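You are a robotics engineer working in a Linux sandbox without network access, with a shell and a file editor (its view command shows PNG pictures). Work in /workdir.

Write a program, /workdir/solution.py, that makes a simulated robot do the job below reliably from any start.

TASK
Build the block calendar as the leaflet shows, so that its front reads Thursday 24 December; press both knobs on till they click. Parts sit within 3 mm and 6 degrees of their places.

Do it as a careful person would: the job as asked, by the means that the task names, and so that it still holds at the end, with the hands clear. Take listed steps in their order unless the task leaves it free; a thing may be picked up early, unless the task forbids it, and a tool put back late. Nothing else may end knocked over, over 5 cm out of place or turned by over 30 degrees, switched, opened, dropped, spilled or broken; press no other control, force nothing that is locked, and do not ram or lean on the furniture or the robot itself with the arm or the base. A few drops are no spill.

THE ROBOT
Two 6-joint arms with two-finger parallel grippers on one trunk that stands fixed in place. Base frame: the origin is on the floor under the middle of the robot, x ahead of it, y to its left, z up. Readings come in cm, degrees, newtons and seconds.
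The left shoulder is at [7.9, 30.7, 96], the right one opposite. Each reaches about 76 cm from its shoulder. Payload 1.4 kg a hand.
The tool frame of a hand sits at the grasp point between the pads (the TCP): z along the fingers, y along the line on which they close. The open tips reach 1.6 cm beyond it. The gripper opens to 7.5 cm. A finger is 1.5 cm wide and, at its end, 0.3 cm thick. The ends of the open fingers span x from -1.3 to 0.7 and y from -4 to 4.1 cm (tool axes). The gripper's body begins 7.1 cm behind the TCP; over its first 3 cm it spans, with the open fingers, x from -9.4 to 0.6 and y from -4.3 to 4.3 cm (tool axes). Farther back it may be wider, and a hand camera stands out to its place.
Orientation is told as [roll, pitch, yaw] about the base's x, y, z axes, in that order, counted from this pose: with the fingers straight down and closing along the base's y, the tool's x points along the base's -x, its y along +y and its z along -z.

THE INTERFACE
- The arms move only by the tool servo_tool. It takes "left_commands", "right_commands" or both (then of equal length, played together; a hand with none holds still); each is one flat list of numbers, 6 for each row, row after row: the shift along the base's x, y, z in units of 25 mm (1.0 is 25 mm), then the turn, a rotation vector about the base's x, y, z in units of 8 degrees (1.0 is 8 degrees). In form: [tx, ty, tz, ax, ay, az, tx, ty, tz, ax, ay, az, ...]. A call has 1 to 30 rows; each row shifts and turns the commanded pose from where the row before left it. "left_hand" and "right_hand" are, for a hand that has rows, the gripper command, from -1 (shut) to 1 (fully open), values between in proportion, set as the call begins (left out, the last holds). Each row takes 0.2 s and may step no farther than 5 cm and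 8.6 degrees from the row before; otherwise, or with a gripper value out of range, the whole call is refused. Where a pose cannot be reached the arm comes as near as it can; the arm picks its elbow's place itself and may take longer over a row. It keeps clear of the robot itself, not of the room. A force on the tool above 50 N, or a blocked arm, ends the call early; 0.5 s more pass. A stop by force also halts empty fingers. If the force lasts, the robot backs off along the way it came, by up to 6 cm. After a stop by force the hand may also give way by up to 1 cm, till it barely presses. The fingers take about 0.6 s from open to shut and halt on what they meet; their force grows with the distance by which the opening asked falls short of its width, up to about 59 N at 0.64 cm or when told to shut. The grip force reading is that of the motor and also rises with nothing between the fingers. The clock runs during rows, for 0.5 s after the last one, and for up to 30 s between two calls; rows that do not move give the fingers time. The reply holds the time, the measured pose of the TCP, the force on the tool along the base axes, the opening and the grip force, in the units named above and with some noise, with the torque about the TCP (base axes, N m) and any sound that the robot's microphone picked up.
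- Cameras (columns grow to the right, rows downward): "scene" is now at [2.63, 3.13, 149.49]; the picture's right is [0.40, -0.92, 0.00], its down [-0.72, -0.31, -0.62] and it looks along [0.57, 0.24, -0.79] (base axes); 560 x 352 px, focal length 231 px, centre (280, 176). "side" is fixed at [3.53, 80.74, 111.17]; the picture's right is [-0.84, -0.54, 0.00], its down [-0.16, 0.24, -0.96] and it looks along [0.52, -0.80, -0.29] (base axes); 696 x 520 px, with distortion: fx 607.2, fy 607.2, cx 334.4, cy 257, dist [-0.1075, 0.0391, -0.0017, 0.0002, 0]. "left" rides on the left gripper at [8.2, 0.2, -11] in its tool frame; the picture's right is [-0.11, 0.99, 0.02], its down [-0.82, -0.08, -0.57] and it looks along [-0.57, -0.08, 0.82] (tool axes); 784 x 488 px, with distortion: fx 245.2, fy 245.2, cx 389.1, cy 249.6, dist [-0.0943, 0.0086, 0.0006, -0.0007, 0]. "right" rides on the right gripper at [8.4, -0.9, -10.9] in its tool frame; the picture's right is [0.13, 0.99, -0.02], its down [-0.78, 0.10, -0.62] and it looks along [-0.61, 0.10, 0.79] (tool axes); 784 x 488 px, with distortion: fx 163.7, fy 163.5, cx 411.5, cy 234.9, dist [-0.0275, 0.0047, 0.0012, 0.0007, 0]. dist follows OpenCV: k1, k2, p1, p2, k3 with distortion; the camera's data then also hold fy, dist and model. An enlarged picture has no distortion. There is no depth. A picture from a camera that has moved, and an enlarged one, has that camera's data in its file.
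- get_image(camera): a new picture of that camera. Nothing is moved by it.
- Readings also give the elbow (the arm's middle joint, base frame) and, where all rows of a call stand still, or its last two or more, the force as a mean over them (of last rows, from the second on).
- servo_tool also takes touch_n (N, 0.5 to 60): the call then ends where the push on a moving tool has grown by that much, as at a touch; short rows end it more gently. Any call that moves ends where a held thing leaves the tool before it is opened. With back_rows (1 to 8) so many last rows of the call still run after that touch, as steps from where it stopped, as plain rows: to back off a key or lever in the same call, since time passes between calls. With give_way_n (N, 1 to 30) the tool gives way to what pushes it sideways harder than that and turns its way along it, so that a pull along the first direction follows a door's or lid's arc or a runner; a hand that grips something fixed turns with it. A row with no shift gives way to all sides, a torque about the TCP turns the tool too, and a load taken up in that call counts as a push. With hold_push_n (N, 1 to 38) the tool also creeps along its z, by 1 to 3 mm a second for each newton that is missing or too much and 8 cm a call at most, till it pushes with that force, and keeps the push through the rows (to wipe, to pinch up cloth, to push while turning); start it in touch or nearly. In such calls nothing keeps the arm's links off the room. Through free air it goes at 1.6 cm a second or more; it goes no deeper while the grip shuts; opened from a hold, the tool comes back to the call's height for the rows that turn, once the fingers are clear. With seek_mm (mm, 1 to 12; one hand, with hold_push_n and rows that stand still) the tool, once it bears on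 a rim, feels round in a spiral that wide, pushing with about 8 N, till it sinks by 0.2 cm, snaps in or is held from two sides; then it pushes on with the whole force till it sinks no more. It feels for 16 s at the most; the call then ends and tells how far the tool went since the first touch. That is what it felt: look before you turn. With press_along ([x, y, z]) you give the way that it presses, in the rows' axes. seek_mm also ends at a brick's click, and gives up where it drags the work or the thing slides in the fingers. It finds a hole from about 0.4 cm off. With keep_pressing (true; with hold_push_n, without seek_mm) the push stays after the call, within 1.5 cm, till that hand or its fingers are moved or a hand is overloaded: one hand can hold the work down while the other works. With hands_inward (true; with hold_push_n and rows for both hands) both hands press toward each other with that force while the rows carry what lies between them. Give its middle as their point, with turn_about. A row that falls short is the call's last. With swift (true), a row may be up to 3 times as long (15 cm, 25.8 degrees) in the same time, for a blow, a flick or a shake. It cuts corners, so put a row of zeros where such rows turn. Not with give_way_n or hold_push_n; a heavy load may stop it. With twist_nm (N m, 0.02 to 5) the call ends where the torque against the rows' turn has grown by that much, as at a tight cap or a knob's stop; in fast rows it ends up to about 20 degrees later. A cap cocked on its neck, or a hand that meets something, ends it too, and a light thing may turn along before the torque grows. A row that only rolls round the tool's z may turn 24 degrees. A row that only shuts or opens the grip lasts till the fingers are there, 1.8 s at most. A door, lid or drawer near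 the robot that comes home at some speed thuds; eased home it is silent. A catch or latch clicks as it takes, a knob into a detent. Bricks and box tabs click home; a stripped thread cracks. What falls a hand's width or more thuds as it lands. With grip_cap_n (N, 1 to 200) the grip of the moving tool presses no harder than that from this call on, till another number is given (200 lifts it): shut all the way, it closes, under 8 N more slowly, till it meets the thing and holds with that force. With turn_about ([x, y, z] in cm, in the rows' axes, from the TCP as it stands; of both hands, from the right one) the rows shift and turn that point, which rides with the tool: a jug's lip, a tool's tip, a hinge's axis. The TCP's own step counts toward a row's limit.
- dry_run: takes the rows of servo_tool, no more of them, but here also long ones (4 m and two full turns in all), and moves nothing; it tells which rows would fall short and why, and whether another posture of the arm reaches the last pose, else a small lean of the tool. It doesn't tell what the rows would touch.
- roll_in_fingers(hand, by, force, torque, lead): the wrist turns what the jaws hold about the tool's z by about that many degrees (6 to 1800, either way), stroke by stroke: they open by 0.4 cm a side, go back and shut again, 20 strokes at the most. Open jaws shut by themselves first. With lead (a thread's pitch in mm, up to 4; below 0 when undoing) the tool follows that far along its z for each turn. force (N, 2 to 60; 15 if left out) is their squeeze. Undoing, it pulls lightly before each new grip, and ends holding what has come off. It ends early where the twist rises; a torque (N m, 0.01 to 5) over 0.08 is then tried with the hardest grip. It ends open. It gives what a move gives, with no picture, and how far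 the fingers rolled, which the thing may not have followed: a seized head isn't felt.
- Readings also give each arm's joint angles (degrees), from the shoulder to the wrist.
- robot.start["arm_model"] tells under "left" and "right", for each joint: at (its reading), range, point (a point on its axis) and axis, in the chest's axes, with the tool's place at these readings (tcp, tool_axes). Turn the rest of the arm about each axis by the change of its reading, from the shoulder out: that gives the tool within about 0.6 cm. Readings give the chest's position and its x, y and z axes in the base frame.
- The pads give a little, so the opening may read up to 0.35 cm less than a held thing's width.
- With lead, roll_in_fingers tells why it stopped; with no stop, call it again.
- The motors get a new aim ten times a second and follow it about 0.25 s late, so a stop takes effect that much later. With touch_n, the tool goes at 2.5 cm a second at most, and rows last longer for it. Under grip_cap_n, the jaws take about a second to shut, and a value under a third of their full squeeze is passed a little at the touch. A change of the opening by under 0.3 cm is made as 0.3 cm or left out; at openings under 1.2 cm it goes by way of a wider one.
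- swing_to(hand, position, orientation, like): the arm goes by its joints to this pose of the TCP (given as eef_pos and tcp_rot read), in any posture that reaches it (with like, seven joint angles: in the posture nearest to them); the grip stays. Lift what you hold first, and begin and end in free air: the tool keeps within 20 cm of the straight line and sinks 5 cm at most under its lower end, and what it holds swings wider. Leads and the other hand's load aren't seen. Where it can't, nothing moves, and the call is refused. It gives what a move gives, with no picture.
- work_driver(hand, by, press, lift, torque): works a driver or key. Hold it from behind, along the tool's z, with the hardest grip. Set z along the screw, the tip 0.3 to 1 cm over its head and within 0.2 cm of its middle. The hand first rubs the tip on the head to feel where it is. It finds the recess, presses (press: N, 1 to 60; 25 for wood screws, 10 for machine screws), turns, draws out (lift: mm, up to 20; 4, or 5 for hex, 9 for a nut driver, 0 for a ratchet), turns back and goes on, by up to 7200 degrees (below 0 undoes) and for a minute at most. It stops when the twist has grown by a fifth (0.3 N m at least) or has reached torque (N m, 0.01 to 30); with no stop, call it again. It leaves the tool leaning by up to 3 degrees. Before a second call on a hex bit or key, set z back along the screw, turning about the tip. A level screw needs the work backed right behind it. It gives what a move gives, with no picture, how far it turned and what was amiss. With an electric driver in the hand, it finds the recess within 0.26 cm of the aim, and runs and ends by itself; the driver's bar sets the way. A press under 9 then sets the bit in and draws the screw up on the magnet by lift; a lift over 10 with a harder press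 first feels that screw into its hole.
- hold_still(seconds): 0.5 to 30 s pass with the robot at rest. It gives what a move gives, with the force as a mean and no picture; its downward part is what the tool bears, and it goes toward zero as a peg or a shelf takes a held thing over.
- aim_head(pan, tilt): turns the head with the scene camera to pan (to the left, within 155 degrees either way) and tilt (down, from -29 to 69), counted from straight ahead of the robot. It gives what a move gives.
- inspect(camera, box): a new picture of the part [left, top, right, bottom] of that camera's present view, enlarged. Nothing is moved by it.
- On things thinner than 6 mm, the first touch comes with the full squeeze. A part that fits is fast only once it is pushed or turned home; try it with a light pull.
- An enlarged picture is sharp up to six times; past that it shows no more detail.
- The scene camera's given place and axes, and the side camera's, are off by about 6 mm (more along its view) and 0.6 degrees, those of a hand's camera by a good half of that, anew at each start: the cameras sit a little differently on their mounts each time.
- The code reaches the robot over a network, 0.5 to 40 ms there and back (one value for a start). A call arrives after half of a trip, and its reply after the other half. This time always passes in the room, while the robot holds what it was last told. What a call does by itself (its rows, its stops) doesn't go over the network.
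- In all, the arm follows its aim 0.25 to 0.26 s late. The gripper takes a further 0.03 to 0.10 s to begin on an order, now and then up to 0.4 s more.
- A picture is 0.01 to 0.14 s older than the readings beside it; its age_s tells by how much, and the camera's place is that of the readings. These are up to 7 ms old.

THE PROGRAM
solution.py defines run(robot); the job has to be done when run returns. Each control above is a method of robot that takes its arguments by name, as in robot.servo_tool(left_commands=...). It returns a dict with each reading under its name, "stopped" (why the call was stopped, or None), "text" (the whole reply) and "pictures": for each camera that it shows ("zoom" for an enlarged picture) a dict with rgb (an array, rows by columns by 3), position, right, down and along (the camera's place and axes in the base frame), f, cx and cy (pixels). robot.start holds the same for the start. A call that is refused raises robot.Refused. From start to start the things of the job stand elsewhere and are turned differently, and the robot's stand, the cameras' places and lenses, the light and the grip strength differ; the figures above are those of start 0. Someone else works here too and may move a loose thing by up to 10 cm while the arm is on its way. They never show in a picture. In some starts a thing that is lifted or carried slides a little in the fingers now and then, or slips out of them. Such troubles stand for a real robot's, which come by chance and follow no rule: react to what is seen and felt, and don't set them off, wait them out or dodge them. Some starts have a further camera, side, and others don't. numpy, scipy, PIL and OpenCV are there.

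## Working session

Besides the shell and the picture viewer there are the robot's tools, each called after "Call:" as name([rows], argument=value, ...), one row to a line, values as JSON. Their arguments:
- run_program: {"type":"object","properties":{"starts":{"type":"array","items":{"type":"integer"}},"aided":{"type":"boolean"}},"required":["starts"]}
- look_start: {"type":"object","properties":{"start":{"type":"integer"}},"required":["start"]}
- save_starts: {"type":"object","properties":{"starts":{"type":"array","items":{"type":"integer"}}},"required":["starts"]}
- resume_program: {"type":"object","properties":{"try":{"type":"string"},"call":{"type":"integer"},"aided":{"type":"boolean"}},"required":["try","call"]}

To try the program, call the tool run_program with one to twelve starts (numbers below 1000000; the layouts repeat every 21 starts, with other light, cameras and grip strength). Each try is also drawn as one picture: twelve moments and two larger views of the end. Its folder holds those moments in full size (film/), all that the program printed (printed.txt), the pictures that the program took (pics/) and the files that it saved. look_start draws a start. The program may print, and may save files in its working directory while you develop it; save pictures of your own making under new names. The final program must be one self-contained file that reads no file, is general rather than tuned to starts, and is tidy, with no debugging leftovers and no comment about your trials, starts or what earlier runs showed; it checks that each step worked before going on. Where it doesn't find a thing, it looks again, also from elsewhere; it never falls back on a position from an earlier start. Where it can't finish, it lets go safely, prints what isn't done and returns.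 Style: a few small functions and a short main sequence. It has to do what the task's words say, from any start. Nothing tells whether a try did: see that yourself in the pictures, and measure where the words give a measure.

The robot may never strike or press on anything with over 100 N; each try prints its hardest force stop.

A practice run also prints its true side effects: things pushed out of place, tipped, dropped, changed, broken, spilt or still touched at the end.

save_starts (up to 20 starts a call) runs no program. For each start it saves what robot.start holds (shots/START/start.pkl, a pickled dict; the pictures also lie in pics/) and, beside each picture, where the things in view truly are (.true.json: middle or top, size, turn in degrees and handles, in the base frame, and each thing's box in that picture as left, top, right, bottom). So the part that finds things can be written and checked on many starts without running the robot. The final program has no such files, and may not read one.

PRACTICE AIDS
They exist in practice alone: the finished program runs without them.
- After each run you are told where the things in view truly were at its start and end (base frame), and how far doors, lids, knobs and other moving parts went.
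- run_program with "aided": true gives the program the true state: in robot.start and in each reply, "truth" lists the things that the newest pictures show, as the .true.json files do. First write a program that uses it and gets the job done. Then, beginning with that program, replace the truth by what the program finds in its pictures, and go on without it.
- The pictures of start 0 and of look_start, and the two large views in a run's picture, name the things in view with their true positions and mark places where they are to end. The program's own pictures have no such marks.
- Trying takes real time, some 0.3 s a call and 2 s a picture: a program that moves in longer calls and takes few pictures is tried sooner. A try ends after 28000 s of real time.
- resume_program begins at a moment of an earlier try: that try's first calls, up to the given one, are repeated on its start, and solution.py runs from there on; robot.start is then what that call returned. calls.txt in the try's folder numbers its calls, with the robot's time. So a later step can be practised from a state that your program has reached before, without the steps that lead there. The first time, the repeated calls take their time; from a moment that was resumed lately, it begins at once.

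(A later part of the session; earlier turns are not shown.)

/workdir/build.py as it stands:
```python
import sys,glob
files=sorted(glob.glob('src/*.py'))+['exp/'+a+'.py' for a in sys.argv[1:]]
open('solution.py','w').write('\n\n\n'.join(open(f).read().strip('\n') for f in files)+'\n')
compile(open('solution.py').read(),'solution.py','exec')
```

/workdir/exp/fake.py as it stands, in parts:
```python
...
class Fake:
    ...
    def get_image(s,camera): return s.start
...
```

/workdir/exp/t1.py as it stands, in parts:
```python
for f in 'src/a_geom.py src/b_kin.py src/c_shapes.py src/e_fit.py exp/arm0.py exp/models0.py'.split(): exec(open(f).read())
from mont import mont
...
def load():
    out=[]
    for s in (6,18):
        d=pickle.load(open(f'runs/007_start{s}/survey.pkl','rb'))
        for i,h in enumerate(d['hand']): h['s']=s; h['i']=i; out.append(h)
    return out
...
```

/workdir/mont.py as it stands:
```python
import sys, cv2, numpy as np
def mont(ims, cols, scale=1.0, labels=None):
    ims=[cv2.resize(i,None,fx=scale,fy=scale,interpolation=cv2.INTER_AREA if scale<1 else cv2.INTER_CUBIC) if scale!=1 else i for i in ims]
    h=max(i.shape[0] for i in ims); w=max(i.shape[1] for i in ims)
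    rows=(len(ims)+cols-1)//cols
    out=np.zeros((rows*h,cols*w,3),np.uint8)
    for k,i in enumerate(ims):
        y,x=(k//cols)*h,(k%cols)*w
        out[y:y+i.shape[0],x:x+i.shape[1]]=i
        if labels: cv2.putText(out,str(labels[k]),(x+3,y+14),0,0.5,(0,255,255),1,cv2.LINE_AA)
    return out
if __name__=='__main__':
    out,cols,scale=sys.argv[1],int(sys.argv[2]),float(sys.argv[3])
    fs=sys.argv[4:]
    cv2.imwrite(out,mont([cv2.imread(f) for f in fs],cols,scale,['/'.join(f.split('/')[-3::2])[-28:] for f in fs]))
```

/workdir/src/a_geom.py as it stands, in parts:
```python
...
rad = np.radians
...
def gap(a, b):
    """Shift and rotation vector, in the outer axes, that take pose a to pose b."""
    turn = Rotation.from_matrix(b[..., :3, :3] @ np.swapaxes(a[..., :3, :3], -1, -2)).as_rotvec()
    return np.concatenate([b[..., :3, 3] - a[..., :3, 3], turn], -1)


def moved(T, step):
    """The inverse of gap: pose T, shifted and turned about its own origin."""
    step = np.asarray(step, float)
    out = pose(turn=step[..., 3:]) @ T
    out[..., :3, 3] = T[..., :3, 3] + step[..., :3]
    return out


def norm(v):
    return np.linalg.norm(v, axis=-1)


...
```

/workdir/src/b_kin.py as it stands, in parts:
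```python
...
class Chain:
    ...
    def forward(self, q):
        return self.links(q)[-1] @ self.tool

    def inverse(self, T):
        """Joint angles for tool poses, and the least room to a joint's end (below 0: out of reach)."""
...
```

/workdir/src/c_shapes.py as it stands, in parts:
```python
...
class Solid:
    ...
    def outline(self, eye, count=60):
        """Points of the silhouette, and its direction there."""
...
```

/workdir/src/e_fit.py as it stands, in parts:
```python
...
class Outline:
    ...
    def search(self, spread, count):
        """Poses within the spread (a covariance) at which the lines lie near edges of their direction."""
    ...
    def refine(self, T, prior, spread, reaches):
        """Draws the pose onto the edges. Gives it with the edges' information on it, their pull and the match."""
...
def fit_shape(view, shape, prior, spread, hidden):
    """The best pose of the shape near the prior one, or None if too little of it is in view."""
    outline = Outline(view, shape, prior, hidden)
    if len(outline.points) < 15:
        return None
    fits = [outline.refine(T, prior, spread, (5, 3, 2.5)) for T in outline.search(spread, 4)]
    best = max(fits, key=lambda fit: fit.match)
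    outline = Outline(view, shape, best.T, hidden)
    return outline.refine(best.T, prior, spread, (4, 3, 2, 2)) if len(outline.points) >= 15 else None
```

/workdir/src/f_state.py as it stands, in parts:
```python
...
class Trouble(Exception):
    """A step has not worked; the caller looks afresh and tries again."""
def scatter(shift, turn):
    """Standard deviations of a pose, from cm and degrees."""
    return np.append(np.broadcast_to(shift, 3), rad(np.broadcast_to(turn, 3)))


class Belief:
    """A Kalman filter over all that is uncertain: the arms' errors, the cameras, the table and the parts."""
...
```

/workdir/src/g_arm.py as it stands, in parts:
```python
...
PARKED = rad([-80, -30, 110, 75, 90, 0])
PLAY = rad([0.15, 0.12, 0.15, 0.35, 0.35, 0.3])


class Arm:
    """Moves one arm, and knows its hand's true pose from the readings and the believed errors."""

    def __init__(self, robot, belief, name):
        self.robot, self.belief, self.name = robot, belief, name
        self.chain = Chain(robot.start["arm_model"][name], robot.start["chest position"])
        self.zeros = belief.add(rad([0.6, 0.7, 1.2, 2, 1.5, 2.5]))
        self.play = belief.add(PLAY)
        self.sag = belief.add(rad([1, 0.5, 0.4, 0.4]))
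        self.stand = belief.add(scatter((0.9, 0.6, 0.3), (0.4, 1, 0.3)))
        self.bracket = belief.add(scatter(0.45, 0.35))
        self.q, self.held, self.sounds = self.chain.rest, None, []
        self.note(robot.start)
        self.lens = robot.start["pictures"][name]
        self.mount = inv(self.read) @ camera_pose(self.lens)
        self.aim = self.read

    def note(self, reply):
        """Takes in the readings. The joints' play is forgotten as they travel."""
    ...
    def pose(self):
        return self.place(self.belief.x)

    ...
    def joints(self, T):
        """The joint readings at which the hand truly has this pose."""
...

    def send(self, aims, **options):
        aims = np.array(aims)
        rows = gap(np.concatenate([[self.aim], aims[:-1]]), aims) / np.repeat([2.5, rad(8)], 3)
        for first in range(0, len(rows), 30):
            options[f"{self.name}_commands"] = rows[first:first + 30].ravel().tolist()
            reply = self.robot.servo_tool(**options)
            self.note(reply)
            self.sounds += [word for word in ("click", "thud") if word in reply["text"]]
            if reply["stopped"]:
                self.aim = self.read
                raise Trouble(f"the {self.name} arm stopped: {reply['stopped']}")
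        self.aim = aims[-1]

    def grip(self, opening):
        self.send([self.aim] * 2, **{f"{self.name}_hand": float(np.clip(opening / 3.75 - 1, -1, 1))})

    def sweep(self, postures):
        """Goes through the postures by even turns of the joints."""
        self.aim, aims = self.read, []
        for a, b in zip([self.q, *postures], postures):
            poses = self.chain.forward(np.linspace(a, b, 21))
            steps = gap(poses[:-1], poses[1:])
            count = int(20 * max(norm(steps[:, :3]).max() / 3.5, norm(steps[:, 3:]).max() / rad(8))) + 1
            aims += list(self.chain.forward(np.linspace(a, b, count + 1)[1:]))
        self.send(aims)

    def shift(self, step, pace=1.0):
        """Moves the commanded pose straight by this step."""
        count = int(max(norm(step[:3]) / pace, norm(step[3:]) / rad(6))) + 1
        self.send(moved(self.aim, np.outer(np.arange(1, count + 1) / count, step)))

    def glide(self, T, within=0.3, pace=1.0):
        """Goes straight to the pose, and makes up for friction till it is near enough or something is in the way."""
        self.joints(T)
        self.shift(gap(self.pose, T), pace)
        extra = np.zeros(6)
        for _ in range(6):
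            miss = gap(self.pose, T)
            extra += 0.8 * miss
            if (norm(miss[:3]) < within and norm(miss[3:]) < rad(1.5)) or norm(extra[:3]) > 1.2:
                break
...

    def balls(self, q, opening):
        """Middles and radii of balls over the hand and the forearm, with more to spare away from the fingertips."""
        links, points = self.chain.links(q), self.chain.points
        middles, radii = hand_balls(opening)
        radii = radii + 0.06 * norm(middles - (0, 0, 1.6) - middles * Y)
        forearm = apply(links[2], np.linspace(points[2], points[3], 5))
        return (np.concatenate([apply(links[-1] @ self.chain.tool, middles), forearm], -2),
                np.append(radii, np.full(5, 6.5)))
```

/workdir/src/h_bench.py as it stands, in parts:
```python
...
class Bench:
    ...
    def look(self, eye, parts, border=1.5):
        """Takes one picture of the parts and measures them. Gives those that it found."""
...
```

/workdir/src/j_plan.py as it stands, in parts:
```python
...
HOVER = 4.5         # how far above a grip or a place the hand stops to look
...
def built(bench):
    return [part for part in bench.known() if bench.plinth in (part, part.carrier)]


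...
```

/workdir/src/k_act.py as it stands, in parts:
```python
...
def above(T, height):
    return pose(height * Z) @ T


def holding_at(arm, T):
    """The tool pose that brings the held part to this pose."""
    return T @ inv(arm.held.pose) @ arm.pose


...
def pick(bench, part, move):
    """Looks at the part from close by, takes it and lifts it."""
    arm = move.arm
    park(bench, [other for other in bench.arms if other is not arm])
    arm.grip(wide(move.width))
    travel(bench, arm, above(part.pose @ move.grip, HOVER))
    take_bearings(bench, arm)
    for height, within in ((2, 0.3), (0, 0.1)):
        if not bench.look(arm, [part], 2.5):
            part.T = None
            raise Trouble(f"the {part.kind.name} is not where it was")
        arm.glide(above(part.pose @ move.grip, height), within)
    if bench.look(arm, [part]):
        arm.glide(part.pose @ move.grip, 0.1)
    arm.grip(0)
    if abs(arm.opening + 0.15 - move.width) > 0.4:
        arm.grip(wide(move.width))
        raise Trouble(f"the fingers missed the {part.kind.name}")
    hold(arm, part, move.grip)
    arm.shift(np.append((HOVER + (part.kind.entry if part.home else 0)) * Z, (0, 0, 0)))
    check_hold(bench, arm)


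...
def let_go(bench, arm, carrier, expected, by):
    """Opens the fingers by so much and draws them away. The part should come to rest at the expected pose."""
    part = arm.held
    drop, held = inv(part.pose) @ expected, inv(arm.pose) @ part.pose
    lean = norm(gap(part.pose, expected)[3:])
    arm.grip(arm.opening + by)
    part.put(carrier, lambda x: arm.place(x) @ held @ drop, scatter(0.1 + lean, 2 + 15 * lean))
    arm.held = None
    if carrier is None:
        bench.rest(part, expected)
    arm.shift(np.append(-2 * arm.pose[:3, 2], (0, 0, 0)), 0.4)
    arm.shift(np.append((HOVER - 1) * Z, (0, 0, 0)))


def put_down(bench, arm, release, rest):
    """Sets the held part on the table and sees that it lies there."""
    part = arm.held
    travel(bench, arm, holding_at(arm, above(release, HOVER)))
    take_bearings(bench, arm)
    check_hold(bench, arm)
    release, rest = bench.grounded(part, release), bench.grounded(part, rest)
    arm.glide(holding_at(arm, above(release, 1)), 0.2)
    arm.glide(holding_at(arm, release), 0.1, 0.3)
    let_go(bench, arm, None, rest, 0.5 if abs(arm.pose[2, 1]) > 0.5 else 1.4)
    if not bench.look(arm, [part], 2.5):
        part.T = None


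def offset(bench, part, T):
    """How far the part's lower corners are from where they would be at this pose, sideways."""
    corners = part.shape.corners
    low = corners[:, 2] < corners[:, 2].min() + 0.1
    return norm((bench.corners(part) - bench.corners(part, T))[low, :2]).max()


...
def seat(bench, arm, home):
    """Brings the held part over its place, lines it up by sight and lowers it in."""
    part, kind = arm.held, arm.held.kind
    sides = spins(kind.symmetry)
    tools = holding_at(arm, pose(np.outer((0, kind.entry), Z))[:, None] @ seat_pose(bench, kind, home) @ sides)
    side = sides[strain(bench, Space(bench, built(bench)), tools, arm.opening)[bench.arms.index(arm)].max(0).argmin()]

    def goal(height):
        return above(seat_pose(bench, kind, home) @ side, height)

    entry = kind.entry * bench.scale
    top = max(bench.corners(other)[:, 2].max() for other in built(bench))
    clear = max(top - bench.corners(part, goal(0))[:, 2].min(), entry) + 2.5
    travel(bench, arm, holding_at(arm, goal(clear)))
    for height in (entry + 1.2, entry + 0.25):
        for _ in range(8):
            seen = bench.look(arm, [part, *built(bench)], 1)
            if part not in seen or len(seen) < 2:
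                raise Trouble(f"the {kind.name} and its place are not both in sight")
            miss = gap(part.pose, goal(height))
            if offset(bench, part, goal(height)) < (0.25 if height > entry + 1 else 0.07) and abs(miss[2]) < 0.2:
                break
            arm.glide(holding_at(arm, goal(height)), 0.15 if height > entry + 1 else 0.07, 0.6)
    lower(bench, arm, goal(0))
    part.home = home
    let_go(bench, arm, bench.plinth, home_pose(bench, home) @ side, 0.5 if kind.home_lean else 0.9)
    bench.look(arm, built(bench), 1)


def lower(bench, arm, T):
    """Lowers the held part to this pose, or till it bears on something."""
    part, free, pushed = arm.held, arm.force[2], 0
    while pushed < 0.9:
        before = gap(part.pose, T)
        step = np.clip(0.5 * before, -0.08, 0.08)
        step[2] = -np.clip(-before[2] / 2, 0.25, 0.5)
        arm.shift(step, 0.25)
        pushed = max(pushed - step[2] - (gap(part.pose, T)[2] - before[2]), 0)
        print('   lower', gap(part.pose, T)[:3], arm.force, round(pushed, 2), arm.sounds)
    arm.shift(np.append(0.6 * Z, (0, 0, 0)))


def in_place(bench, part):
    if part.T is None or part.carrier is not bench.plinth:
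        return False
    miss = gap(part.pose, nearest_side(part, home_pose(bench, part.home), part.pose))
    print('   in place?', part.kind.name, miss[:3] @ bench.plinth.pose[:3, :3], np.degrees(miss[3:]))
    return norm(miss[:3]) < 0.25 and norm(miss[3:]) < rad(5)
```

```bash
cd /workdir && python3 - <<'E'
s=open('src/g_arm.py').read()
a=s.index('    def send(self'); b=s.index('    def balls(self')
s=s[:a]+'''    def send(self, aims, **options):
        """Commands these joint angles, one for each row."""
        poses = self.chain.forward(np.vstack([self.aim, aims]))
        rows = gap(poses[:-1], poses[1:]) / np.repeat([2.5, rad(8)], 3)
        for first in range(0, len(rows), 30):
            options[f"{self.name}_commands"] = rows[first:first + 30].ravel().tolist()
            reply = self.robot.servo_tool(**options)
            self.note(reply)
            if reply["stopped"]:
                self.aim = self.q
                raise Trouble(reply["stopped"])
        self.aim = aims[-1]
        return reply["text"]

    def follow(self, postures):
        """Goes through the postures, with each joint's aim ahead of them by what its friction takes."""
        path = np.vstack([self.q, postures])
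        earlier = path[np.maximum(np.arange(len(postures)) - 3, 0)]
        self.send(path[1:] + friction(path[1:] - earlier))
        return self.q - earlier[-1]

    def retune(self, turned):
        """After a move in free air, each joint that turned trails its aim by just its friction."""
        trust = np.clip(np.abs(turned) / rad(2), 0.1, 1)
        lead = trust * friction(turned) + (1 - trust) * (self.aim - self.q)
        self.aim = self.q + np.clip(lead, -1.2 * FRICTION, 1.2 * FRICTION)

    def grip(self, opening):
        self.send([self.q] * 2, **{f"{self.name}_hand": float(np.clip(opening / 3.75 - 1, -1, 1))})

    def sweep(self, postures):
        """Goes through the postures by even turns of the joints."""
        path = []
        for a, b in zip([self.q, *postures], postures):
            poses = self.chain.forward(np.linspace(a, b, 21))
            steps = gap(poses[:-1], poses[1:])
            count = int(20 * max(norm(steps[:, :3]).max() / 3, norm(steps[:, 3:]).max() / rad(6))) + 1
            path += list(np.linspace(a, b, count + 1)[1:])
        self.retune(self.follow(path))

    def line(self, T, pace=1.0):
        """Goes straight to the pose, by at most so many cm a row."""
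        step = gap(self.read, self.chain.forward(self.joints(T)))
        count = int(max(norm(step[:3]) / pace, norm(step[3:]) / rad(5))) + 1
        path = moved(self.read, np.outer(np.arange(1, count + 1) / count, step))
        return self.follow(self.chain.inverse(path)[0])

    def glide(self, T, within=0.4, pace=1.0):
        """Goes straight to the pose through free air, and corrects itself till it is near enough."""
        for _ in range(8):
            turned = self.line(T, pace)
            miss = gap(self.pose, T)
            if self.force[2] > 10 and miss[2] < -0.1:
                raise Trouble(f"the {self.name} hand has come down on something")
            self.retune(turned)
            if norm(miss * (1, 1, 0.6, 3, 3, 3)) < within:
                break

'''+s[b:]
s=s.replace('''PLAY = rad([0.15, 0.12, 0.15, 0.35, 0.35, 0.3])
''','''PLAY = rad([0.15, 0.12, 0.15, 0.35, 0.35, 0.3])
FRICTION = rad([0.27, 0.8, 0.48, 0.45, 0.45, 0.37])


def friction(turns):
    """How far each joint trails its aim after turning by so much."""
    return FRICTION * np.tanh(turns / rad(0.15))
''')
s=s.replace("self.q, self.held, self.sounds = self.chain.rest, None, []","self.q, self.held = self.chain.rest, None").replace("        self.aim = self.read\n","        self.aim = self.q\n")
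open('src/g_arm.py','w').write(s)

s=open('src/k_act.py').read()
s=s.replace("((2, 0.3), (0, 0.1))","((2, 0.3), (0, 0.2))").replace("arm.glide(part.pose @ move.grip, 0.1)","arm.glide(part.pose @ move.grip, 0.15)")
s=s.replace("    arm.shift(np.append((HOVER + (part.kind.entry if part.home else 0)) * Z, (0, 0, 0)))","    arm.glide(above(arm.pose, HOVER + (part.kind.entry if part.home else 0)), 1, 0.6)")
s=s.replace("""    arm.shift(np.append(-2 * arm.pose[:3, 2], (0, 0, 0)), 0.4)
    arm.shift(np.append((HOVER - 1) * Z, (0, 0, 0)))
""","""    arm.glide(above(arm.pose @ pose(-2 * Z), 0.3), 1, 0.4)
    arm.glide(above(arm.pose, HOVER - 1.5), 1)
""")
s=s.replace("scatter(0.1 + lean, 2 + 15 * lean)","scatter(0.2 + lean, 2 + 15 * lean)")
s=s.replace("""    arm.glide(holding_at(arm, above(release, 1)), 0.2)
    arm.glide(holding_at(arm, release), 0.1, 0.3)
""","""    arm.glide(holding_at(arm, above(release, 0.8)), 0.3)
    lower(arm, holding_at(arm, release))
""")
a=s.index('    for height in (entry + 1.2'); b=s.index('    part.home = home')
s=s[:a]+'''    line_up(bench, arm, lambda: goal(entry + 1.2), 0.3)
    for _ in range(4):
        line_up(bench, arm, lambda: goal(entry + 0.3), 0.09)
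        short = lower(arm, holding_at(arm, goal(0)))
        if kind.name == "knob":
            press(bench, arm, goal)
            break
        if short < 0.25:
            break
        arm.glide(holding_at(arm, goal(entry + 0.5)), 0.3, 0.5)
'''+s[b:]
a=s.index('def lower('); b=s.index('def in_place')
s=s[:a]+'''def line_up(bench, arm, goal, within):
    """Moves the held part till the hand's camera sees it at its goal above the calendar."""
    part = arm.held
    for _ in range(5):
        seen = bench.look(arm, [part, *built(bench)], 1)
        if part not in seen or len(seen) < 2:
            raise Trouble(f"the {part.kind.name} and its place are not both in sight")
        print('   line_up', gap(part.pose, goal())[:3], round(offset(bench, part, goal()), 2))
        if offset(bench, part, goal()) < 1.4 * within and abs(gap(part.pose, goal())[2]) < 0.15 + within:
            return
        arm.glide(holding_at(arm, goal()), within, 0.6)


def lower(arm, T):
    """Lowers the hand toward the pose till its load bears on something. Gives how far above the pose that is."""
    stalls, height = 0, arm.pose[2, 3] - T[2, 3]
    while stalls < 2 and height > -0.8:
        turned = arm.line(above(T, height - 0.4 - 0.15 * stalls), 0.25)
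        sunk = height - (arm.pose[2, 3] - T[2, 3])
        height -= sunk
        stalls = stalls + 1 if sunk < 0.15 else 0
        if sunk > 0.3:
            arm.retune(turned)
        print('   lower', gap(T, arm.pose)[:3], arm.force)
    arm.send([arm.q])
    return height


'''+s[b:]
open('src/k_act.py','w').write(s)

s=open('src/e_fit.py').read()
s=s.replace("""    fits = [outline.refine(T, prior, spread, (5, 3, 2.5)) for T in outline.search(spread, 4)]
""","""    fits = [outline.refine(prior, prior, spread, (5, 3, 2.5))]
    if fits[0].match < 0.85:
        fits += [outline.refine(T, prior, spread, (5, 3, 2.5)) for T in outline.search(spread, 4)]
""")
open('src/e_fit.py','w').write(s)
E
cat >> exp/aided.py <<'E'
def press(bench,arm,goal):
    raise Trouble('stop before press')
E
python3 build.py aided dev && echo ok
```

```text
ok
```

Call:
run_program(starts=[14,10], aided=true)

```text
start 14: the program ran to its end; ended at 461 s after 389 calls; force stops 0; side effects: cal knob0 is still touched; picture: runs/016_start14/film.png
truly, at the start (base frame, cm): calendar plinth middle [49.6, 16.4, 76.1], turned -116.0 degrees; red number cube middle [48.1, 44.3, 76.9], turned -79.0 degrees; green number cube middle [47.4, 3.8, 76.9], turned -5.0 degrees; weekday bar middle [35.9, 19.4, 75.8], turned -130.0 degrees; month bar middle [42.6, -6.4, 75.8], turned -105.0 degrees; side post middle [42.8, 35.0, 78.7], turned 109.0 degrees; side post middle [59.1, 0.1, 78.7], turned -111.0 degrees; top rail middle [57.4, -11.5, 75.5], turned -35.0 degrees; red knob middle [30.7, -9.4, 75.6], turned -50.0 degrees; red knob middle [36.9, -24.4, 75.6], turned -156.0 degrees; post holder middle [54.4, 35.0, 77.4], turned -135.0 degrees
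truly, at the end (base frame, cm): calendar plinth middle [31.0, 5.2, 76.1], turned -46.0 degrees; red number cube middle [30.4, 7.7, 79.1], turned -46.0 degrees; green number cube middle [33.4, 4.6, 79.1], turned -46.0 degrees; weekday bar middle [29.0, 3.3, 76.2], turned -46.0 degrees; month bar middle [42.6, -6.4, 75.8], turned -105.0 degrees; side post middle [28.2, 9.9, 79.9], turned 134.0 degrees; side post middle [35.6, 2.3, 79.9], turned -46.0 degrees; top rail middle [32.0, 6.1, 82.3], turned 134.0 degrees; red knob middle [28.2, 9.9, 83.9], turned -43.0 degrees; red knob middle [36.9, -24.4, 75.6], turned -156.0 degrees; post holder middle [54.4, 35.0, 77.4], turned -135.0 degrees
True [ 0.26 -0.55 -0.54  0.   -0.    0.  ]
True [ 0.35 -0.1   0.4   0.    0.    0.  ]
table 74.80259821452447 0.9869653587821152
Traceback (most recent call last):
  File "solution.py", line 1344, in run
  File "solution.py", line 1280, in run
  File "solution.py", line 1331, in g
  File "solution.py", line 1196, in seat
  File "solution.py", line 1331, in g
  File "solution.py", line 1285, in press
<run_path>.Trouble: stop before press
CRASH
real time 421

start 10: the program ran to its end; ended at 481 s after 429 calls; force stops 0; side effects: the hand isn't clear of cal knob0; picture: runs/016_start10/film.png
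truly, at the start (base frame, cm): calendar plinth middle [38.1, 9.1, 75.3], turned 136.0 degrees; red number cube middle [37.4, -15.6, 76.0], turned -39.0 degrees; green number cube middle [33.0, -8.8, 76.0], turned -175.0 degrees; weekday bar middle [39.4, 20.6, 75.0], turned -19.0 degrees; month bar middle [30.7, -27.5, 75.0], turned -100.0 degrees; side post middle [49.4, -1.8, 77.7], turned 165.0 degrees; side post middle [43.9, 25.9, 77.7], turned -88.0 degrees; top rail middle [49.3, -12.9, 74.8], turned -66.0 degrees; red knob middle [35.7, -33.1, 74.9], turned -63.0 degrees; red knob middle [31.3, -18.4, 74.9], turned 7.0 degrees; post holder middle [54.0, 15.2, 76.5], turned -88.0 degrees
truly, at the end (base frame, cm): calendar plinth middle [31.0, 6.5, 75.3], turned -45.0 degrees; red number cube middle [30.4, 8.8, 78.2], turned -45.0 degrees; green number cube middle [33.3, 5.9, 78.2], turned -45.0 degrees; weekday bar middle [29.2, 4.7, 75.4], turned -45.0 degrees; month bar middle [30.7, -27.5, 75.0], turned -100.0 degrees; side post middle [28.3, 10.9, 78.9], turned 135.0 degrees; side post middle [35.4, 3.8, 78.9], turned -45.0 degrees; top rail middle [31.9, 7.4, 81.2], turned -45.0 degrees; red knob middle [35.7, -33.1, 74.9], turned -63.0 degrees; red knob middle [31.3, -18.4, 74.9], turned 7.0 degrees; pack of green card middle [69.5, -57.1, 75.0], turned -96.0 degrees; leaflet middle [73.6, -16.2, 87.4], turned -99.0 degrees
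True [ 0.01  0.08 -0.35 -0.   -0.   -0.  ]
True [ 0.57  0.22 -0.91  0.    0.   -0.  ]
table 74.1004828796101 0.9337461068252225
Traceback (most recent call last):
  File "solution.py", line 1344, in run
  File "solution.py", line 1278, in run
  File "solution.py", line 1331, in g
  File "solution.py", line 1111, in pick
  File "solution.py", line 706, in glide
<run_path>.Trouble: the right hand has come down on something
CRASH
real time 421
```

```bash
cd /workdir && grep -v "True m0.[7-9]. sh.... chi. \|None m\|   table\|> pick" runs/016_start14/log.txt | cut -c1-120 | grep -A14 "seat" | grep -v "^--\|plan_part" | tail -95; echo; grep -v "True m0.[7-9]. sh.... chi. \|None m\|   table\|> pick\|lower\|line_up" runs/016_start10/log.txt | cut -c1-190| head -42
```

```text
   lower [-0.01 -0.03  0.07] [ 0.8 -0.6  5.8]
   in place? post [ 0.03  0.02 -0.14] [0.13 0.12 0.  ]
> put_down ['left'] call 92 t=85
> seat ['right'] call 119 t=118
   line_up [-0.13  0.18 -7.73] 0.24
   line_up [-0.08  0.14 -0.07] 0.19
   line_up [-0.06  0.18 -0.91] 0.23
   line_up [-0.11 -0.03 -0.03] 0.12
   lower [ 0.05 -0.11  1.22] [-0.6 -1.5  1.7]
   lower [0.1  0.07 0.65] [2.8 2.2 0.7]
   lower [ 0.05 -0.02  0.2 ] [1.3 0.3 0.4]
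   lower [ 0.04 -0.05  0.14] [-0.8 -3.1  3.7]
   lower [ 0.04 -0.03  0.13] [-0.3 -1.3  3.4]
   in place? post [-0.09  0.06 -0.13] [-0.23 -0.31  0.39]
> put_down ['left'] call 150 t=160
   lower [ 0.07 -0.06  0.74] [0.6 0.4 0.1]
   lower [0.02 0.1  0.54] [ 1.2 -2.  -0.6]
> seat ['left'] call 208 t=224
   line_up [ 0.25  0.18 -8.18] 0.34
   line_up [-0.21  0.07  0.14] 0.21
   line_up [-0.2   0.06 -0.75] 0.2
   line_up [-0.09 -0.03 -0.12] 0.12
   lower [ 0.24 -0.11  0.45] [-0.2 -0.7  1.5]
   lower [-0.05  0.04  0.03] [-1.5  2.5  0.4]
   lower [ 0.07  0.08 -0.02] [ 0.2 -0.6  4.3]
   lower [ 0.04  0.04 -0.04] [ 1.4 -1.1  6.3]
   in place? red cube [ 0.03 -0.03  0.01] [0.4  0.08 0.04]
> seat ['left'] call 238 t=253
   line_up [ 0.1   0.12 -4.16] 0.19
   line_up [-0.02  0.02 -0.09] 0.03
   line_up [-0.03 -0.02 -0.97] 0.05
   line_up [-0.02 -0.05  0.14] 0.07
   lower [0.04 0.   3.87] [ 1.  -1.6  1.2]
   lower [-0.09 -0.04  3.57] [-2.9  3.4  1.1]
   lower [0.04 0.03 3.31] [ 1.1 -2.   1. ]
   lower [-0.13 -0.    3.05] [-1.1  1.6  1.3]
   lower [-0.05  0.08  2.72] [-0.4  0.2  0.8]
   lower [ 0.06 -0.01  2.42] [ 1.8 -2.1  0. ]
   lower [ 0.06 -0.12  2.1 ] [-0.4  0.   1.2]
   lower [0.05 0.05 1.79] [ 0.2 -0.2  1.3]
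   lower [-0.14  0.03  1.25] [-2.9  1.3  0.5]
   lower [ 0.16 -0.15  1.05] [-0.4  0.1  1.8]
> seat ['left'] call 279 t=292
   line_up [ 0.2   0.02 -9.42] 0.21
   line_up [ 0.15  0.08 -0.18] 0.19
   line_up [ 0.15  0.08 -1.06] 0.19
   line_up [0.02 0.04 0.07] 0.06
   lower [-0.03  0.06  0.12] [-2.7  2.9  0.6]
   lower [-0.05  0.    0.01] [-0.1  0.1  5. ]
   lower [-0.03  0.02 -0.01] [-1.2 -0.4  3.3]
   in place? weekday bar [0.11 0.04 0.  ] [-0.31 -0.3   0.21]
> seat ['right'] call 309 t=327
   line_up [-0.21  0.26 -1.65] 0.39
   line_up [-0.01  0.17  0.06] 0.24
   line_up [-0.01  0.17 -0.83] 0.23
   line_up [-0.06 -0.02 -0.1 ] 0.09
   lower [ 0.02 -0.06  2.11] [-0.6 -1.8  0.2]
   lower [ 0.04 -0.06  1.75] [2.9 1.5 0.3]
   lower [ 0.02 -0.05  1.45] [0.8 0.2 0.5]
   lower [-0.08 -0.11  0.98] [-2.1 -2.6 -0.2]
   lower [ 0.04 -0.01  0.57] [0.6 1.  1.6]
   lower [0.04 0.03 0.17] [0.  0.5 0.6]
   lower [ 0.05  0.01 -0.  ] [0.8 1.7 3.9]
   lower [ 0.05  0.01 -0.02] [1.6 1.3 5.3]
   lower [ 0.06  0.   -0.04] [0.8 0.9 4.6]
   in place? rail [-0.09 -0.02 -0.05] [ 0.62 -0.39  0.07]
> seat ['left'] call 373 t=402
   line_up [-0.16  0.04 -1.72] 0.19
      v377 l post        True m1.00 sh0.32 chi0 [ 0.    0.   -0.01] [-0.   0.   0.2]
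   line_up [ 0.14 -0.07  0.13] 0.16
      v378 l post        True m1.00 sh0.32 chi0 [ 0.    0.   -0.02] [-0.2 -0.   0.1]
   line_up [ 0.14 -0.08 -0.79] 0.16
   line_up [-0.01  0.06 -0.1 ] 0.07
   lower [0.01 0.02 0.87] [-2.8  0.5  0.7]
   lower [ 0.01 -0.1   0.44] [0.5 0.  1. ]
   lower [ 0.05 -0.03  0.14] [ 0.3 -0.1  4.4]
   lower [ 0.02 -0.08  0.14] [ 0.8 -0.9  5.5]
   lower [ 0.03 -0.08  0.11] [-0.1  0.2  5.5]
> press ['left'] call 389 t=421
Traceback (most recent call last):
  File "solution.py", line 1344, in run
    seat(bench,move.arm,home); in_place(bench,part); break
    ~~~~^^^^^^^^^^^^^^^^^^^^^
  File "solution.py", line 1331, in g
    r = f(bench, *a, **k)
  File "solution.py", line 1196, in seat
    press(bench, arm, goal)
    ~~~~~^^^^^^^^^^^^^^^^^^
  File "solution.py", line 1331, in g
    r = f(bench, *a, **k)
  File "solution.py", line 1285, in press
    raise Trouble('stop before press')
<run_path>.Trouble: stop before press
CRASH
real time 421

True [ 0.01  0.08 -0.35 -0.   -0.   -0.  ]
True [ 0.57  0.22 -0.91  0.    0.   -0.  ]
table 74.1004828796101 0.9337461068252225
> plan_plinth [] 0.7s at [38.18  9.1  75.31] up [-0. -0.  1.] right q [45. 61. 61. 58. 90. 90.] tilt 0.0 to [31.   6.2] up [0. 0. 1.] yaw -45.0 tilt 0.0
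> put_down ['right'] call 38 t=31
> plan_part ['post'] 0.6s at [49.65 -1.92 77.84] up [ 0. -0.  1.] left q [37. 59. 60. 41. 98. 20.] tilt 22.0 home
> seat ['left'] call 67 t=68
   in place? post [ 0.05  0.   -0.1 ] [ 0.27  0.04 -0.08]
> plan_part ['post'] 0.5s at [44.14 25.97 77.72] up [-0.  0.  1.] left q [ 13.  37.  99.  43.  90. -76.] tilt 0.0 home
> seat ['left'] call 125 t=117
   in place? post [ 0.06  0.01 -0.09] [ 0.63  0.32 -0.04]
> plan_part ['red cube'] 2.6s at [ 37.33 -15.9   75.99] up [ 0. -1.  0.] right q [ 30.  51.  82.  61.  95. -21.] tilt 15.0 to [40.2 -3.4] up [ 0.   -0.34  0.94] yaw -60.0 tilt 55.0
> put_down ['right'] call 164 t=165
> plan_part ['red cube'] 0.5s at [40.2  -3.32 75.82] up [ 0. -0.  1.] left q [ 45.  59.  62.  52.  88. -16.] tilt 8.0 home
> seat ['left'] call 201 t=205
   in place? red cube [ 0.01  0.05 -0.07] [0.18 0.08 0.05]
> plan_part ['green cube'] 0.7s at [32.93 -8.97 75.81] up [-0.  0.  1.] right q [ 34.  37. 104.  39.  90.  29.] tilt 0.0 home
> seat ['right'] call 231 t=237
   in place? green cube [-0.08 -0.15 -0.2 ] [-1.41  3.02 -0.17]
> plan_part ['weekday bar'] 0.6s at [39.49 20.59 74.79] up [-0.  0.  1.] left q [ 16.  41. 101.  38.  90.  -3.] tilt 0.0 home
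> seat ['left'] call 363 t=351
   in place? weekday bar [ 0.06  0.04 -0.1 ] [-0.09 -0.95 -0.26]
> plan_part ['rail'] 0.6s at [ 49.37 -13.15  74.57] up [-0.  0.  1.] right q [16. 57. 72. 51. 90. 82.] tilt 0.0 home
> seat ['right'] call 398 t=389
      v405 r post        True m1.00 sh0.31 chi0 [-0.01 -0.02 -0.04] [-0.7  0.2  0. ]
   in place? rail [ 0.   -0.03 -0.21] [-1.41 -0.92  0.05]
> plan_part ['knob'] 0.8s at [ 35.64 -33.46  74.66] up [-1.  0.  0.] right q [-23.  53.  94.  57.  71.  36.] tilt 30.0 to [24.6 -0.2] up [-0.26  0.    0.97] yaw 120.0 tilt 45.0
Traceback (most recent call last):
  File "solution.py", line 1344, in run
    try: _run(Counted(robot))
         ~~~~^^^^^^^^^^^^^^^^
  File "solution.py", line 1278, in run
    pick(bench,part,move)
    ~~~~^^^^^^^^^^^^^^^^^
  File "solution.py", line 1331, in g
    r = f(bench, *a, **k)
  File "solution.py", line 1111, in pick
    arm.glide(above(part.pose @ move.grip, height), within)
    ~~~~~~~~~^^^^^^^^^^^^^^^^^^^^^^^^^^^^^^^^^^^^^^^^^^^^^^
  File "solution.py", line 706, in glide
    raise Trouble(f"the {self.name} hand has come down on something")
<run_path>.Trouble: the right hand has come down on something
```

```bash
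cd /workdir && awk '/pick \[.green/{p=1} p{print; n++} n>48{exit}' runs/016_start10/log.txt | cut -c1-120; grep "   table" runs/016_start10/log.txt;  awk '/pick \[.knob/{p=1} /Traceback/{exit} p{print}' runs/016_start10/log.txt | cut -c1-120; tail -5 runs/016_start10/calls.txt | cut -c1-200; ls runs/016_start10/v*.jpg | head -3;  ls runs/016_start10/v*.jpg | tail -3
```

```text
> pick ['green cube'] call 216 t=222
      v220 r plinth      True m0.88 sh0.72 chi1 [ 0.26 -0.12  0.04] [ 0.1  0.2 -0.1]
      v220 r weekday bar True m0.83 sh1.00 chi1 [-0.13  0.07  0.04] [-0.   0.1 -0. ]
      v220 r green cube  True m0.94 sh1.00 chi0 [ 0.01 -0.01  0.09] [-0.   0.1 -0.1]
      v221 r green cube  True m0.85 sh1.00 chi0 [ 0.01 -0.    0.05] [0.  0.2 0.1]
      v224 r green cube  True m0.87 sh1.00 chi3 [-0.19  0.04  0.04] [ 0.1 -0.1  0.1]
      v227 r green cube  True m0.85 sh1.00 chi3 [ 0.14 -0.07 -0.03] [ 0.   0.1 -0.1]
      v231 r green cube  True m0.95 sh0.80 chi0 [ 0.02  0.02 -0.03] [-0.5 -0.4  0.5]
> seat ['right'] call 231 t=237
      v233 r plinth      True m0.89 sh0.50 chi1 [0.14 0.12 0.16] [-0.2  0.1  0.2]
      v233 r post        True m0.96 sh0.89 chi1 [ 0.02 -0.02 -0.13] [-0.2  0.   0. ]
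      v233 r green cube  True m0.94 sh0.80 chi1 [ 0.03 -0.01 -0.03] [1.2 0.5 0.1]
   line_up [ 0.23 -0.1  -3.92] 0.28
      v235 r plinth      True m0.90 sh0.44 chi2 [-0.12 -0.15 -0.08] [-0.1 -0.2  0.2]
      v235 r post        True m0.97 sh0.39 chi1 [ 0.   -0.07 -0.01] [-0.2 -0.1 -0. ]
      v235 r post        True m0.93 sh0.88 chi2 [ 0.01  0.02 -0.17] [-0.5 -0.   0.1]
      v235 r green cube  True m0.95 sh0.81 chi1 [ 0.02 -0.   -0.02] [-1.3  0.1 -0.1]
   line_up [ 0.08 -0.08 -0.01] 0.15
      v236 r plinth      True m0.91 sh0.41 chi0 [-0.01  0.02  0.03] [-0.1 -0.   0. ]
      v236 r post        True m0.96 sh0.39 chi0 [ 0.01 -0.04 -0.02] [ 0.1 -0.1  0. ]
      v236 r post        True m0.94 sh0.88 chi1 [ 0.    0.04 -0.14] [-0.3  0.   0. ]
      v236 r green cube  True m0.95 sh0.81 chi0 [ 0.01  0.   -0.02] [-0.9  0.   0. ]
   line_up [ 0.08 -0.07 -0.9 ] 0.15
      v240 r plinth      True m0.92 sh0.38 chi2 [0.02 0.14 0.1 ] [-0.   0.2 -0.2]
      v240 r post        True m0.96 sh0.57 chi0 [0.03 0.   0.01] [ 0.3 -0.3 -0.1]
      v240 r post        True m0.91 sh0.88 chi1 [-0.    0.06 -0.15] [-0.3 -0.1  0.1]
      v240 r green cube  True m0.96 sh0.77 chi0 [ 0.01 -0.   -0.  ] [-0.5  0.1  0. ]
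      v240 r red cube    True m0.98 sh0.16 chi0 [ 0.01 -0.03  0.02] [ 0.2 -0.1 -0.4]
   line_up [-0.14  0.06  0.12] 0.16
      v249 r plinth      True m0.92 sh0.39 chi0 [0.07 0.03 0.03] [-0.1  0.1 -0.1]
      v249 r post        True m0.96 sh0.57 chi0 [ 0.03 -0.02  0.02] [ 0.2 -0.1 -0.1]
      v249 r post        True m0.95 sh0.88 chi1 [-0.    0.06 -0.15] [ 0.   0.  -0.1]
      v249 r green cube  True m0.93 sh0.79 chi0 [ 0.01  0.   -0.01] [-0.4  0.2 -0.1]
   line_up [-0.21 -0.15 -0.18] 0.27
      v258 r plinth      True m0.94 sh0.38 chi1 [-0.07  0.06  0.03] [-0. -0. -0.]
      v258 r post        True m0.96 sh0.57 chi0 [-0.  0.  0.] [ 0.2 -0.2 -0. ]
      v258 r post        True m0.94 sh0.88 chi0 [-0.    0.05 -0.14] [ 0.1  0.  -0.1]
      v258 r green cube  True m0.95 sh0.79 chi0 [ 0.01  0.   -0.  ] [-0.4  0.   0.1]
      v258 r red cube    True m0.96 sh0.15 chi0 [ 0.02 -0.01  0.  ] [0.  0.  0.1]
   line_up [-0.04 -0.03 -0.05] 0.05
   lower [-0.09 -0.06  3.78] [ 2.1  2.3 -0.4]
   lower [-0.02  0.03  3.74] [-1.4 -2.7 -0.5]
   lower [0.02 0.09 3.5 ] [-0.7 -1.8  1.1]
   lower [-0.02  0.05  3.31] [-1.  -2.   1.5]
   lower [0.12 0.15 3.25] [0.3 0.5 0.8]
   lower [0.04 0.08 2.97] [0.7 0.8 1.5]
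   lower [0.01 0.07 2.93] [-1.8 -3.5 -1. ]
   lower [0.07 0.16 2.79] [-0.8 -2.   0.7]
      v269 r plinth      True m0.93 sh0.39 chi0 [ 0.07 -0.   -0.03] [-0.  -0.   0.1]
   table 74.02295167529786 0.9327884199749408
   table 74.0293227340578 0.9315944297274451
   table 73.8558384546817 0.9309751644383781
   table 73.85770997456001 0.930144015049101
   table 73.89351074108914 0.9291525230015414
   table 73.87181811832669 0.9294805515420185
> pick ['knob'] call 418 t=413
      v421 r month bar   True m0.77 sh1.00 chi6 [-0.09 -0.51  0.23] [ 0.  -0.3  0.4]
      v422 r knob        True m0.90 sh1.00 chi2 [0.   0.14 0.03] [ 0.   0.5 -2.9]
      v424 r knob        True m0.89 sh1.00 chi1 [ 0.05 -0.08  0.02] [-0.1  0.3 -1.7]
425 477.7 s servo_tool
426 478.4 s servo_tool
427 479.1 s servo_tool
428 479.9 s servo_tool
429 480.6 s servo_tool
runs/016_start10/v0004.jpg
runs/016_start10/v0006.jpg
runs/016_start10/v0009.jpg
runs/016_start10/v0421.jpg
runs/016_start10/v0422.jpg
runs/016_start10/v0424.jpg
```

```bash
cd /workdir && rm -f tmp/*.png; python3 mont.py tmp/a.png 2 0.85 runs/016_start10/v0{004,006,240,424}.jpg && awk '/pick \[.green/{p=1} /in place/{if(p)exit} p{print}' runs/016_start10/log.txt | grep "lower" | awk '{printf "%s ", $0}' | sed 's/lower//g; s/  */ /g' | cut -c1-2000
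```

```text
 [-0.09 -0.06 3.78] [ 2.1 2.3 -0.4] [-0.02 0.03 3.74] [-1.4 -2.7 -0.5] [0.02 0.09 3.5 ] [-0.7 -1.8 1.1] [-0.02 0.05 3.31] [-1. -2. 1.5] [0.12 0.15 3.25] [0.3 0.5 0.8] [0.04 0.08 2.97] [0.7 0.8 1.5] [0.01 0.07 2.93] [-1.8 -3.5 -1. ] [0.07 0.16 2.79] [-0.8 -2. 0.7] [0.01 0.06 4.17] [0.1 0.2 1.6] [-0.05 0.01 3.89] [0.2 0.9 2. ] [0.08 0.04 3.71] [-3. -5.5 0.8] [-0.08 0.13 3.49] [0.7 0.4 0.1] [-0.04 0.04 3.26] [-2.1 -3.2 0.4] [-0.06 -0. 2.89] [-0.1 0.5 1.3] [0.03 0.26 2.76] [ 0.4 -1.3 0.4] [-0.04 -0.19 2.13] [-2.3 -3.5 0.8] [0.04 0.28 1.97] [-2.3 -5.2 -0.6] [0.09 0.13 1.71] [1.2 1.5 1.2] [-0.02 0.11 1.62] [1. 0.2 1.1] [0.04 0.2 1.32] [0.4 0.5 1.3] [-0.03 0.17 1.15] [2.5 2.7 1. ] [0.03 0.13 0.97] [ 0.5 -0.1 0.6] [0.02 0.25 0.79] [ 0.8 -0.1 1.4] [0.07 0.23 0.57] [1.1 2.1 0.4] [0.09 0.2 0.41] [0.4 0.7 2.1] [0.02 0.28 0.42] [0.7 0.2 0.7] [0.07 0.24 0.39] [-0.3 0.5 1.6] [-0.18 -0.03 3.86] [0.4 0.4 1.6] [-0.07 -0.16 3.46] [-0.2 1.1 1.1] [-0.15 -0.03 2.95] [-2.2 -1. 1.5] [0. 0.05 2.58] [-2.1 -2.3 0.9] [-0.09 0.03 2.21] [-0.3 -0.7 0.8] [ 0.05 -0. 1.75] [-4.6 -6.7 -0.5] [0.02 0.17 1.58] [-0.2 0.3 1.9] [ 0.02 -0.02 1.23] [1.2 3.1 0.7] [-0.17 0. 0.66] [-0.5 -2.4 1.1] [0.03 0.07 0.5 ] [-0.5 1. 1.5] [-0.06 0.08 0.27] [-0.4 0.1 2.6] [-0. 0.04 0.27] [0.7 0.7 4.1] [0.02 0.03 0.27] [3. 3.1 4. ] [-0.13 -0.01 3.9 ] [2.5 1.8 0.6] [0.11 0.23 3.7 ] [0.6 2.8 0.3] [-0.19 0.05 3.33] [-0.6 -1.2 1.2] [-0.03 -0.01 3.17] [-1.6 -1.6 0.4] [-0.06 -0.04 2.87] [-1.5 -2. 1.2] [0.02 0.1 2.81] [ 0.6 -0.5 0.8] [-0.08 0. 2.38] [ 0. -0.1 1.4] [0.06 0.06 2.3 ] [-1.2 -1.5 2.2] [0.09 0.14 2.03] [-1.4 -1.7 0.3] [0.1 0.16 1.83] [1.7 2.4 0.7] [0.12 0.17 1.67] [-1.7 -2.1 1.1] [0.05 0.15 1.44] [0.1 0.4 0.3] [0.1 0.18 1.3 ] [-0.9 0.5 0.6] [0.07 0.1 0.98] [-0.2 0.6 1. ] [-0.04 -0.08 0.49] [-4.8 -5.6 0.3] [0.01 0.01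 0.25] [0. 1.2 1.3] [0.02 0.05 0.24] [-3.3 -3.4 0.7] [0.06 0.01 0.18] [0.1 0.3 2.2] 
```

View /workdir/tmp/a.png

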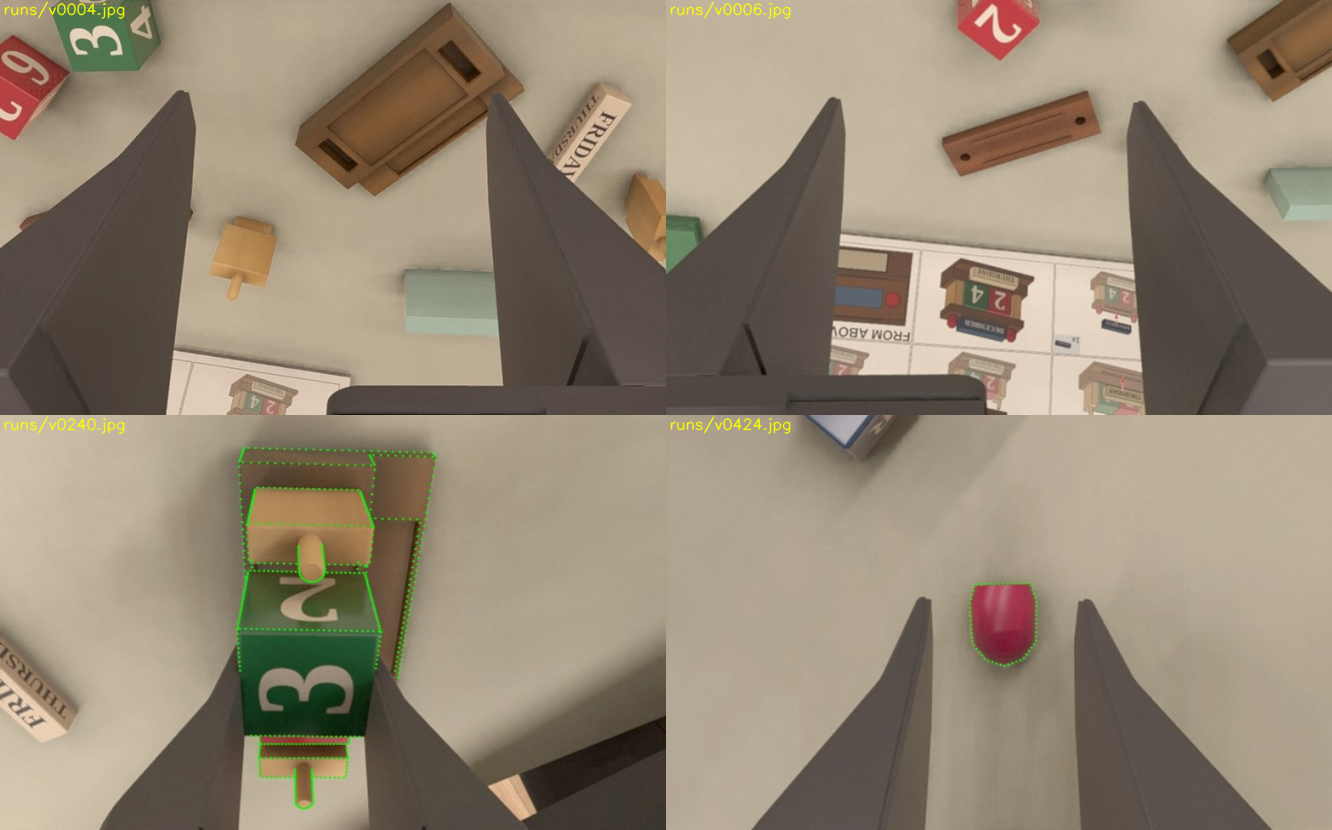

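```bash
cd /workdir && cat > exp/press0.py <<'E'
import pickle
np.set_printoptions(precision=2, suppress=True, linewidth=200)
def run(robot):
    robot.start.setdefault('arm_model',pickle.load(open('/workdir/shots/14/start.pkl','rb'))['arm_model'])
    robot.start['pictures']=robot.get_image(camera='left')['pictures']
    arm=Arm(robot,Belief(),'left'); T0=arm.read; q0=arm.q; ch=arm.chain
    J=gap(ch.forward(q0),ch.forward(q0+1e-4*np.eye(6))).T/1e-4
    K=np.array([80,150,150,30,30,30])*100.
    print(np.degrees(q0),J[2])
    for F in (3,6,10,14,18,22,26,30,34,20,10,0):
        aim=q0-F*J[2]/K
        t=arm.send([aim]*3)
        print(F,'dq cmd',np.degrees(aim-q0)[1:4],'dq',np.degrees(arm.q-q0)[1:4],gap(T0,arm.read)[:3],arm.force,[l for l in t.split('\n') if not l.startswith(('left', 'right', 'chest', 'head', 'time')) or 'left_mom' in l])
        if arm.force[2]>38: break
    arm.send([q0]); arm.grip(3)
    robot.inspect(camera='left',box=[250,150,530,325])
E
python3 build.py press0 && echo ok
```

```text
ok
```

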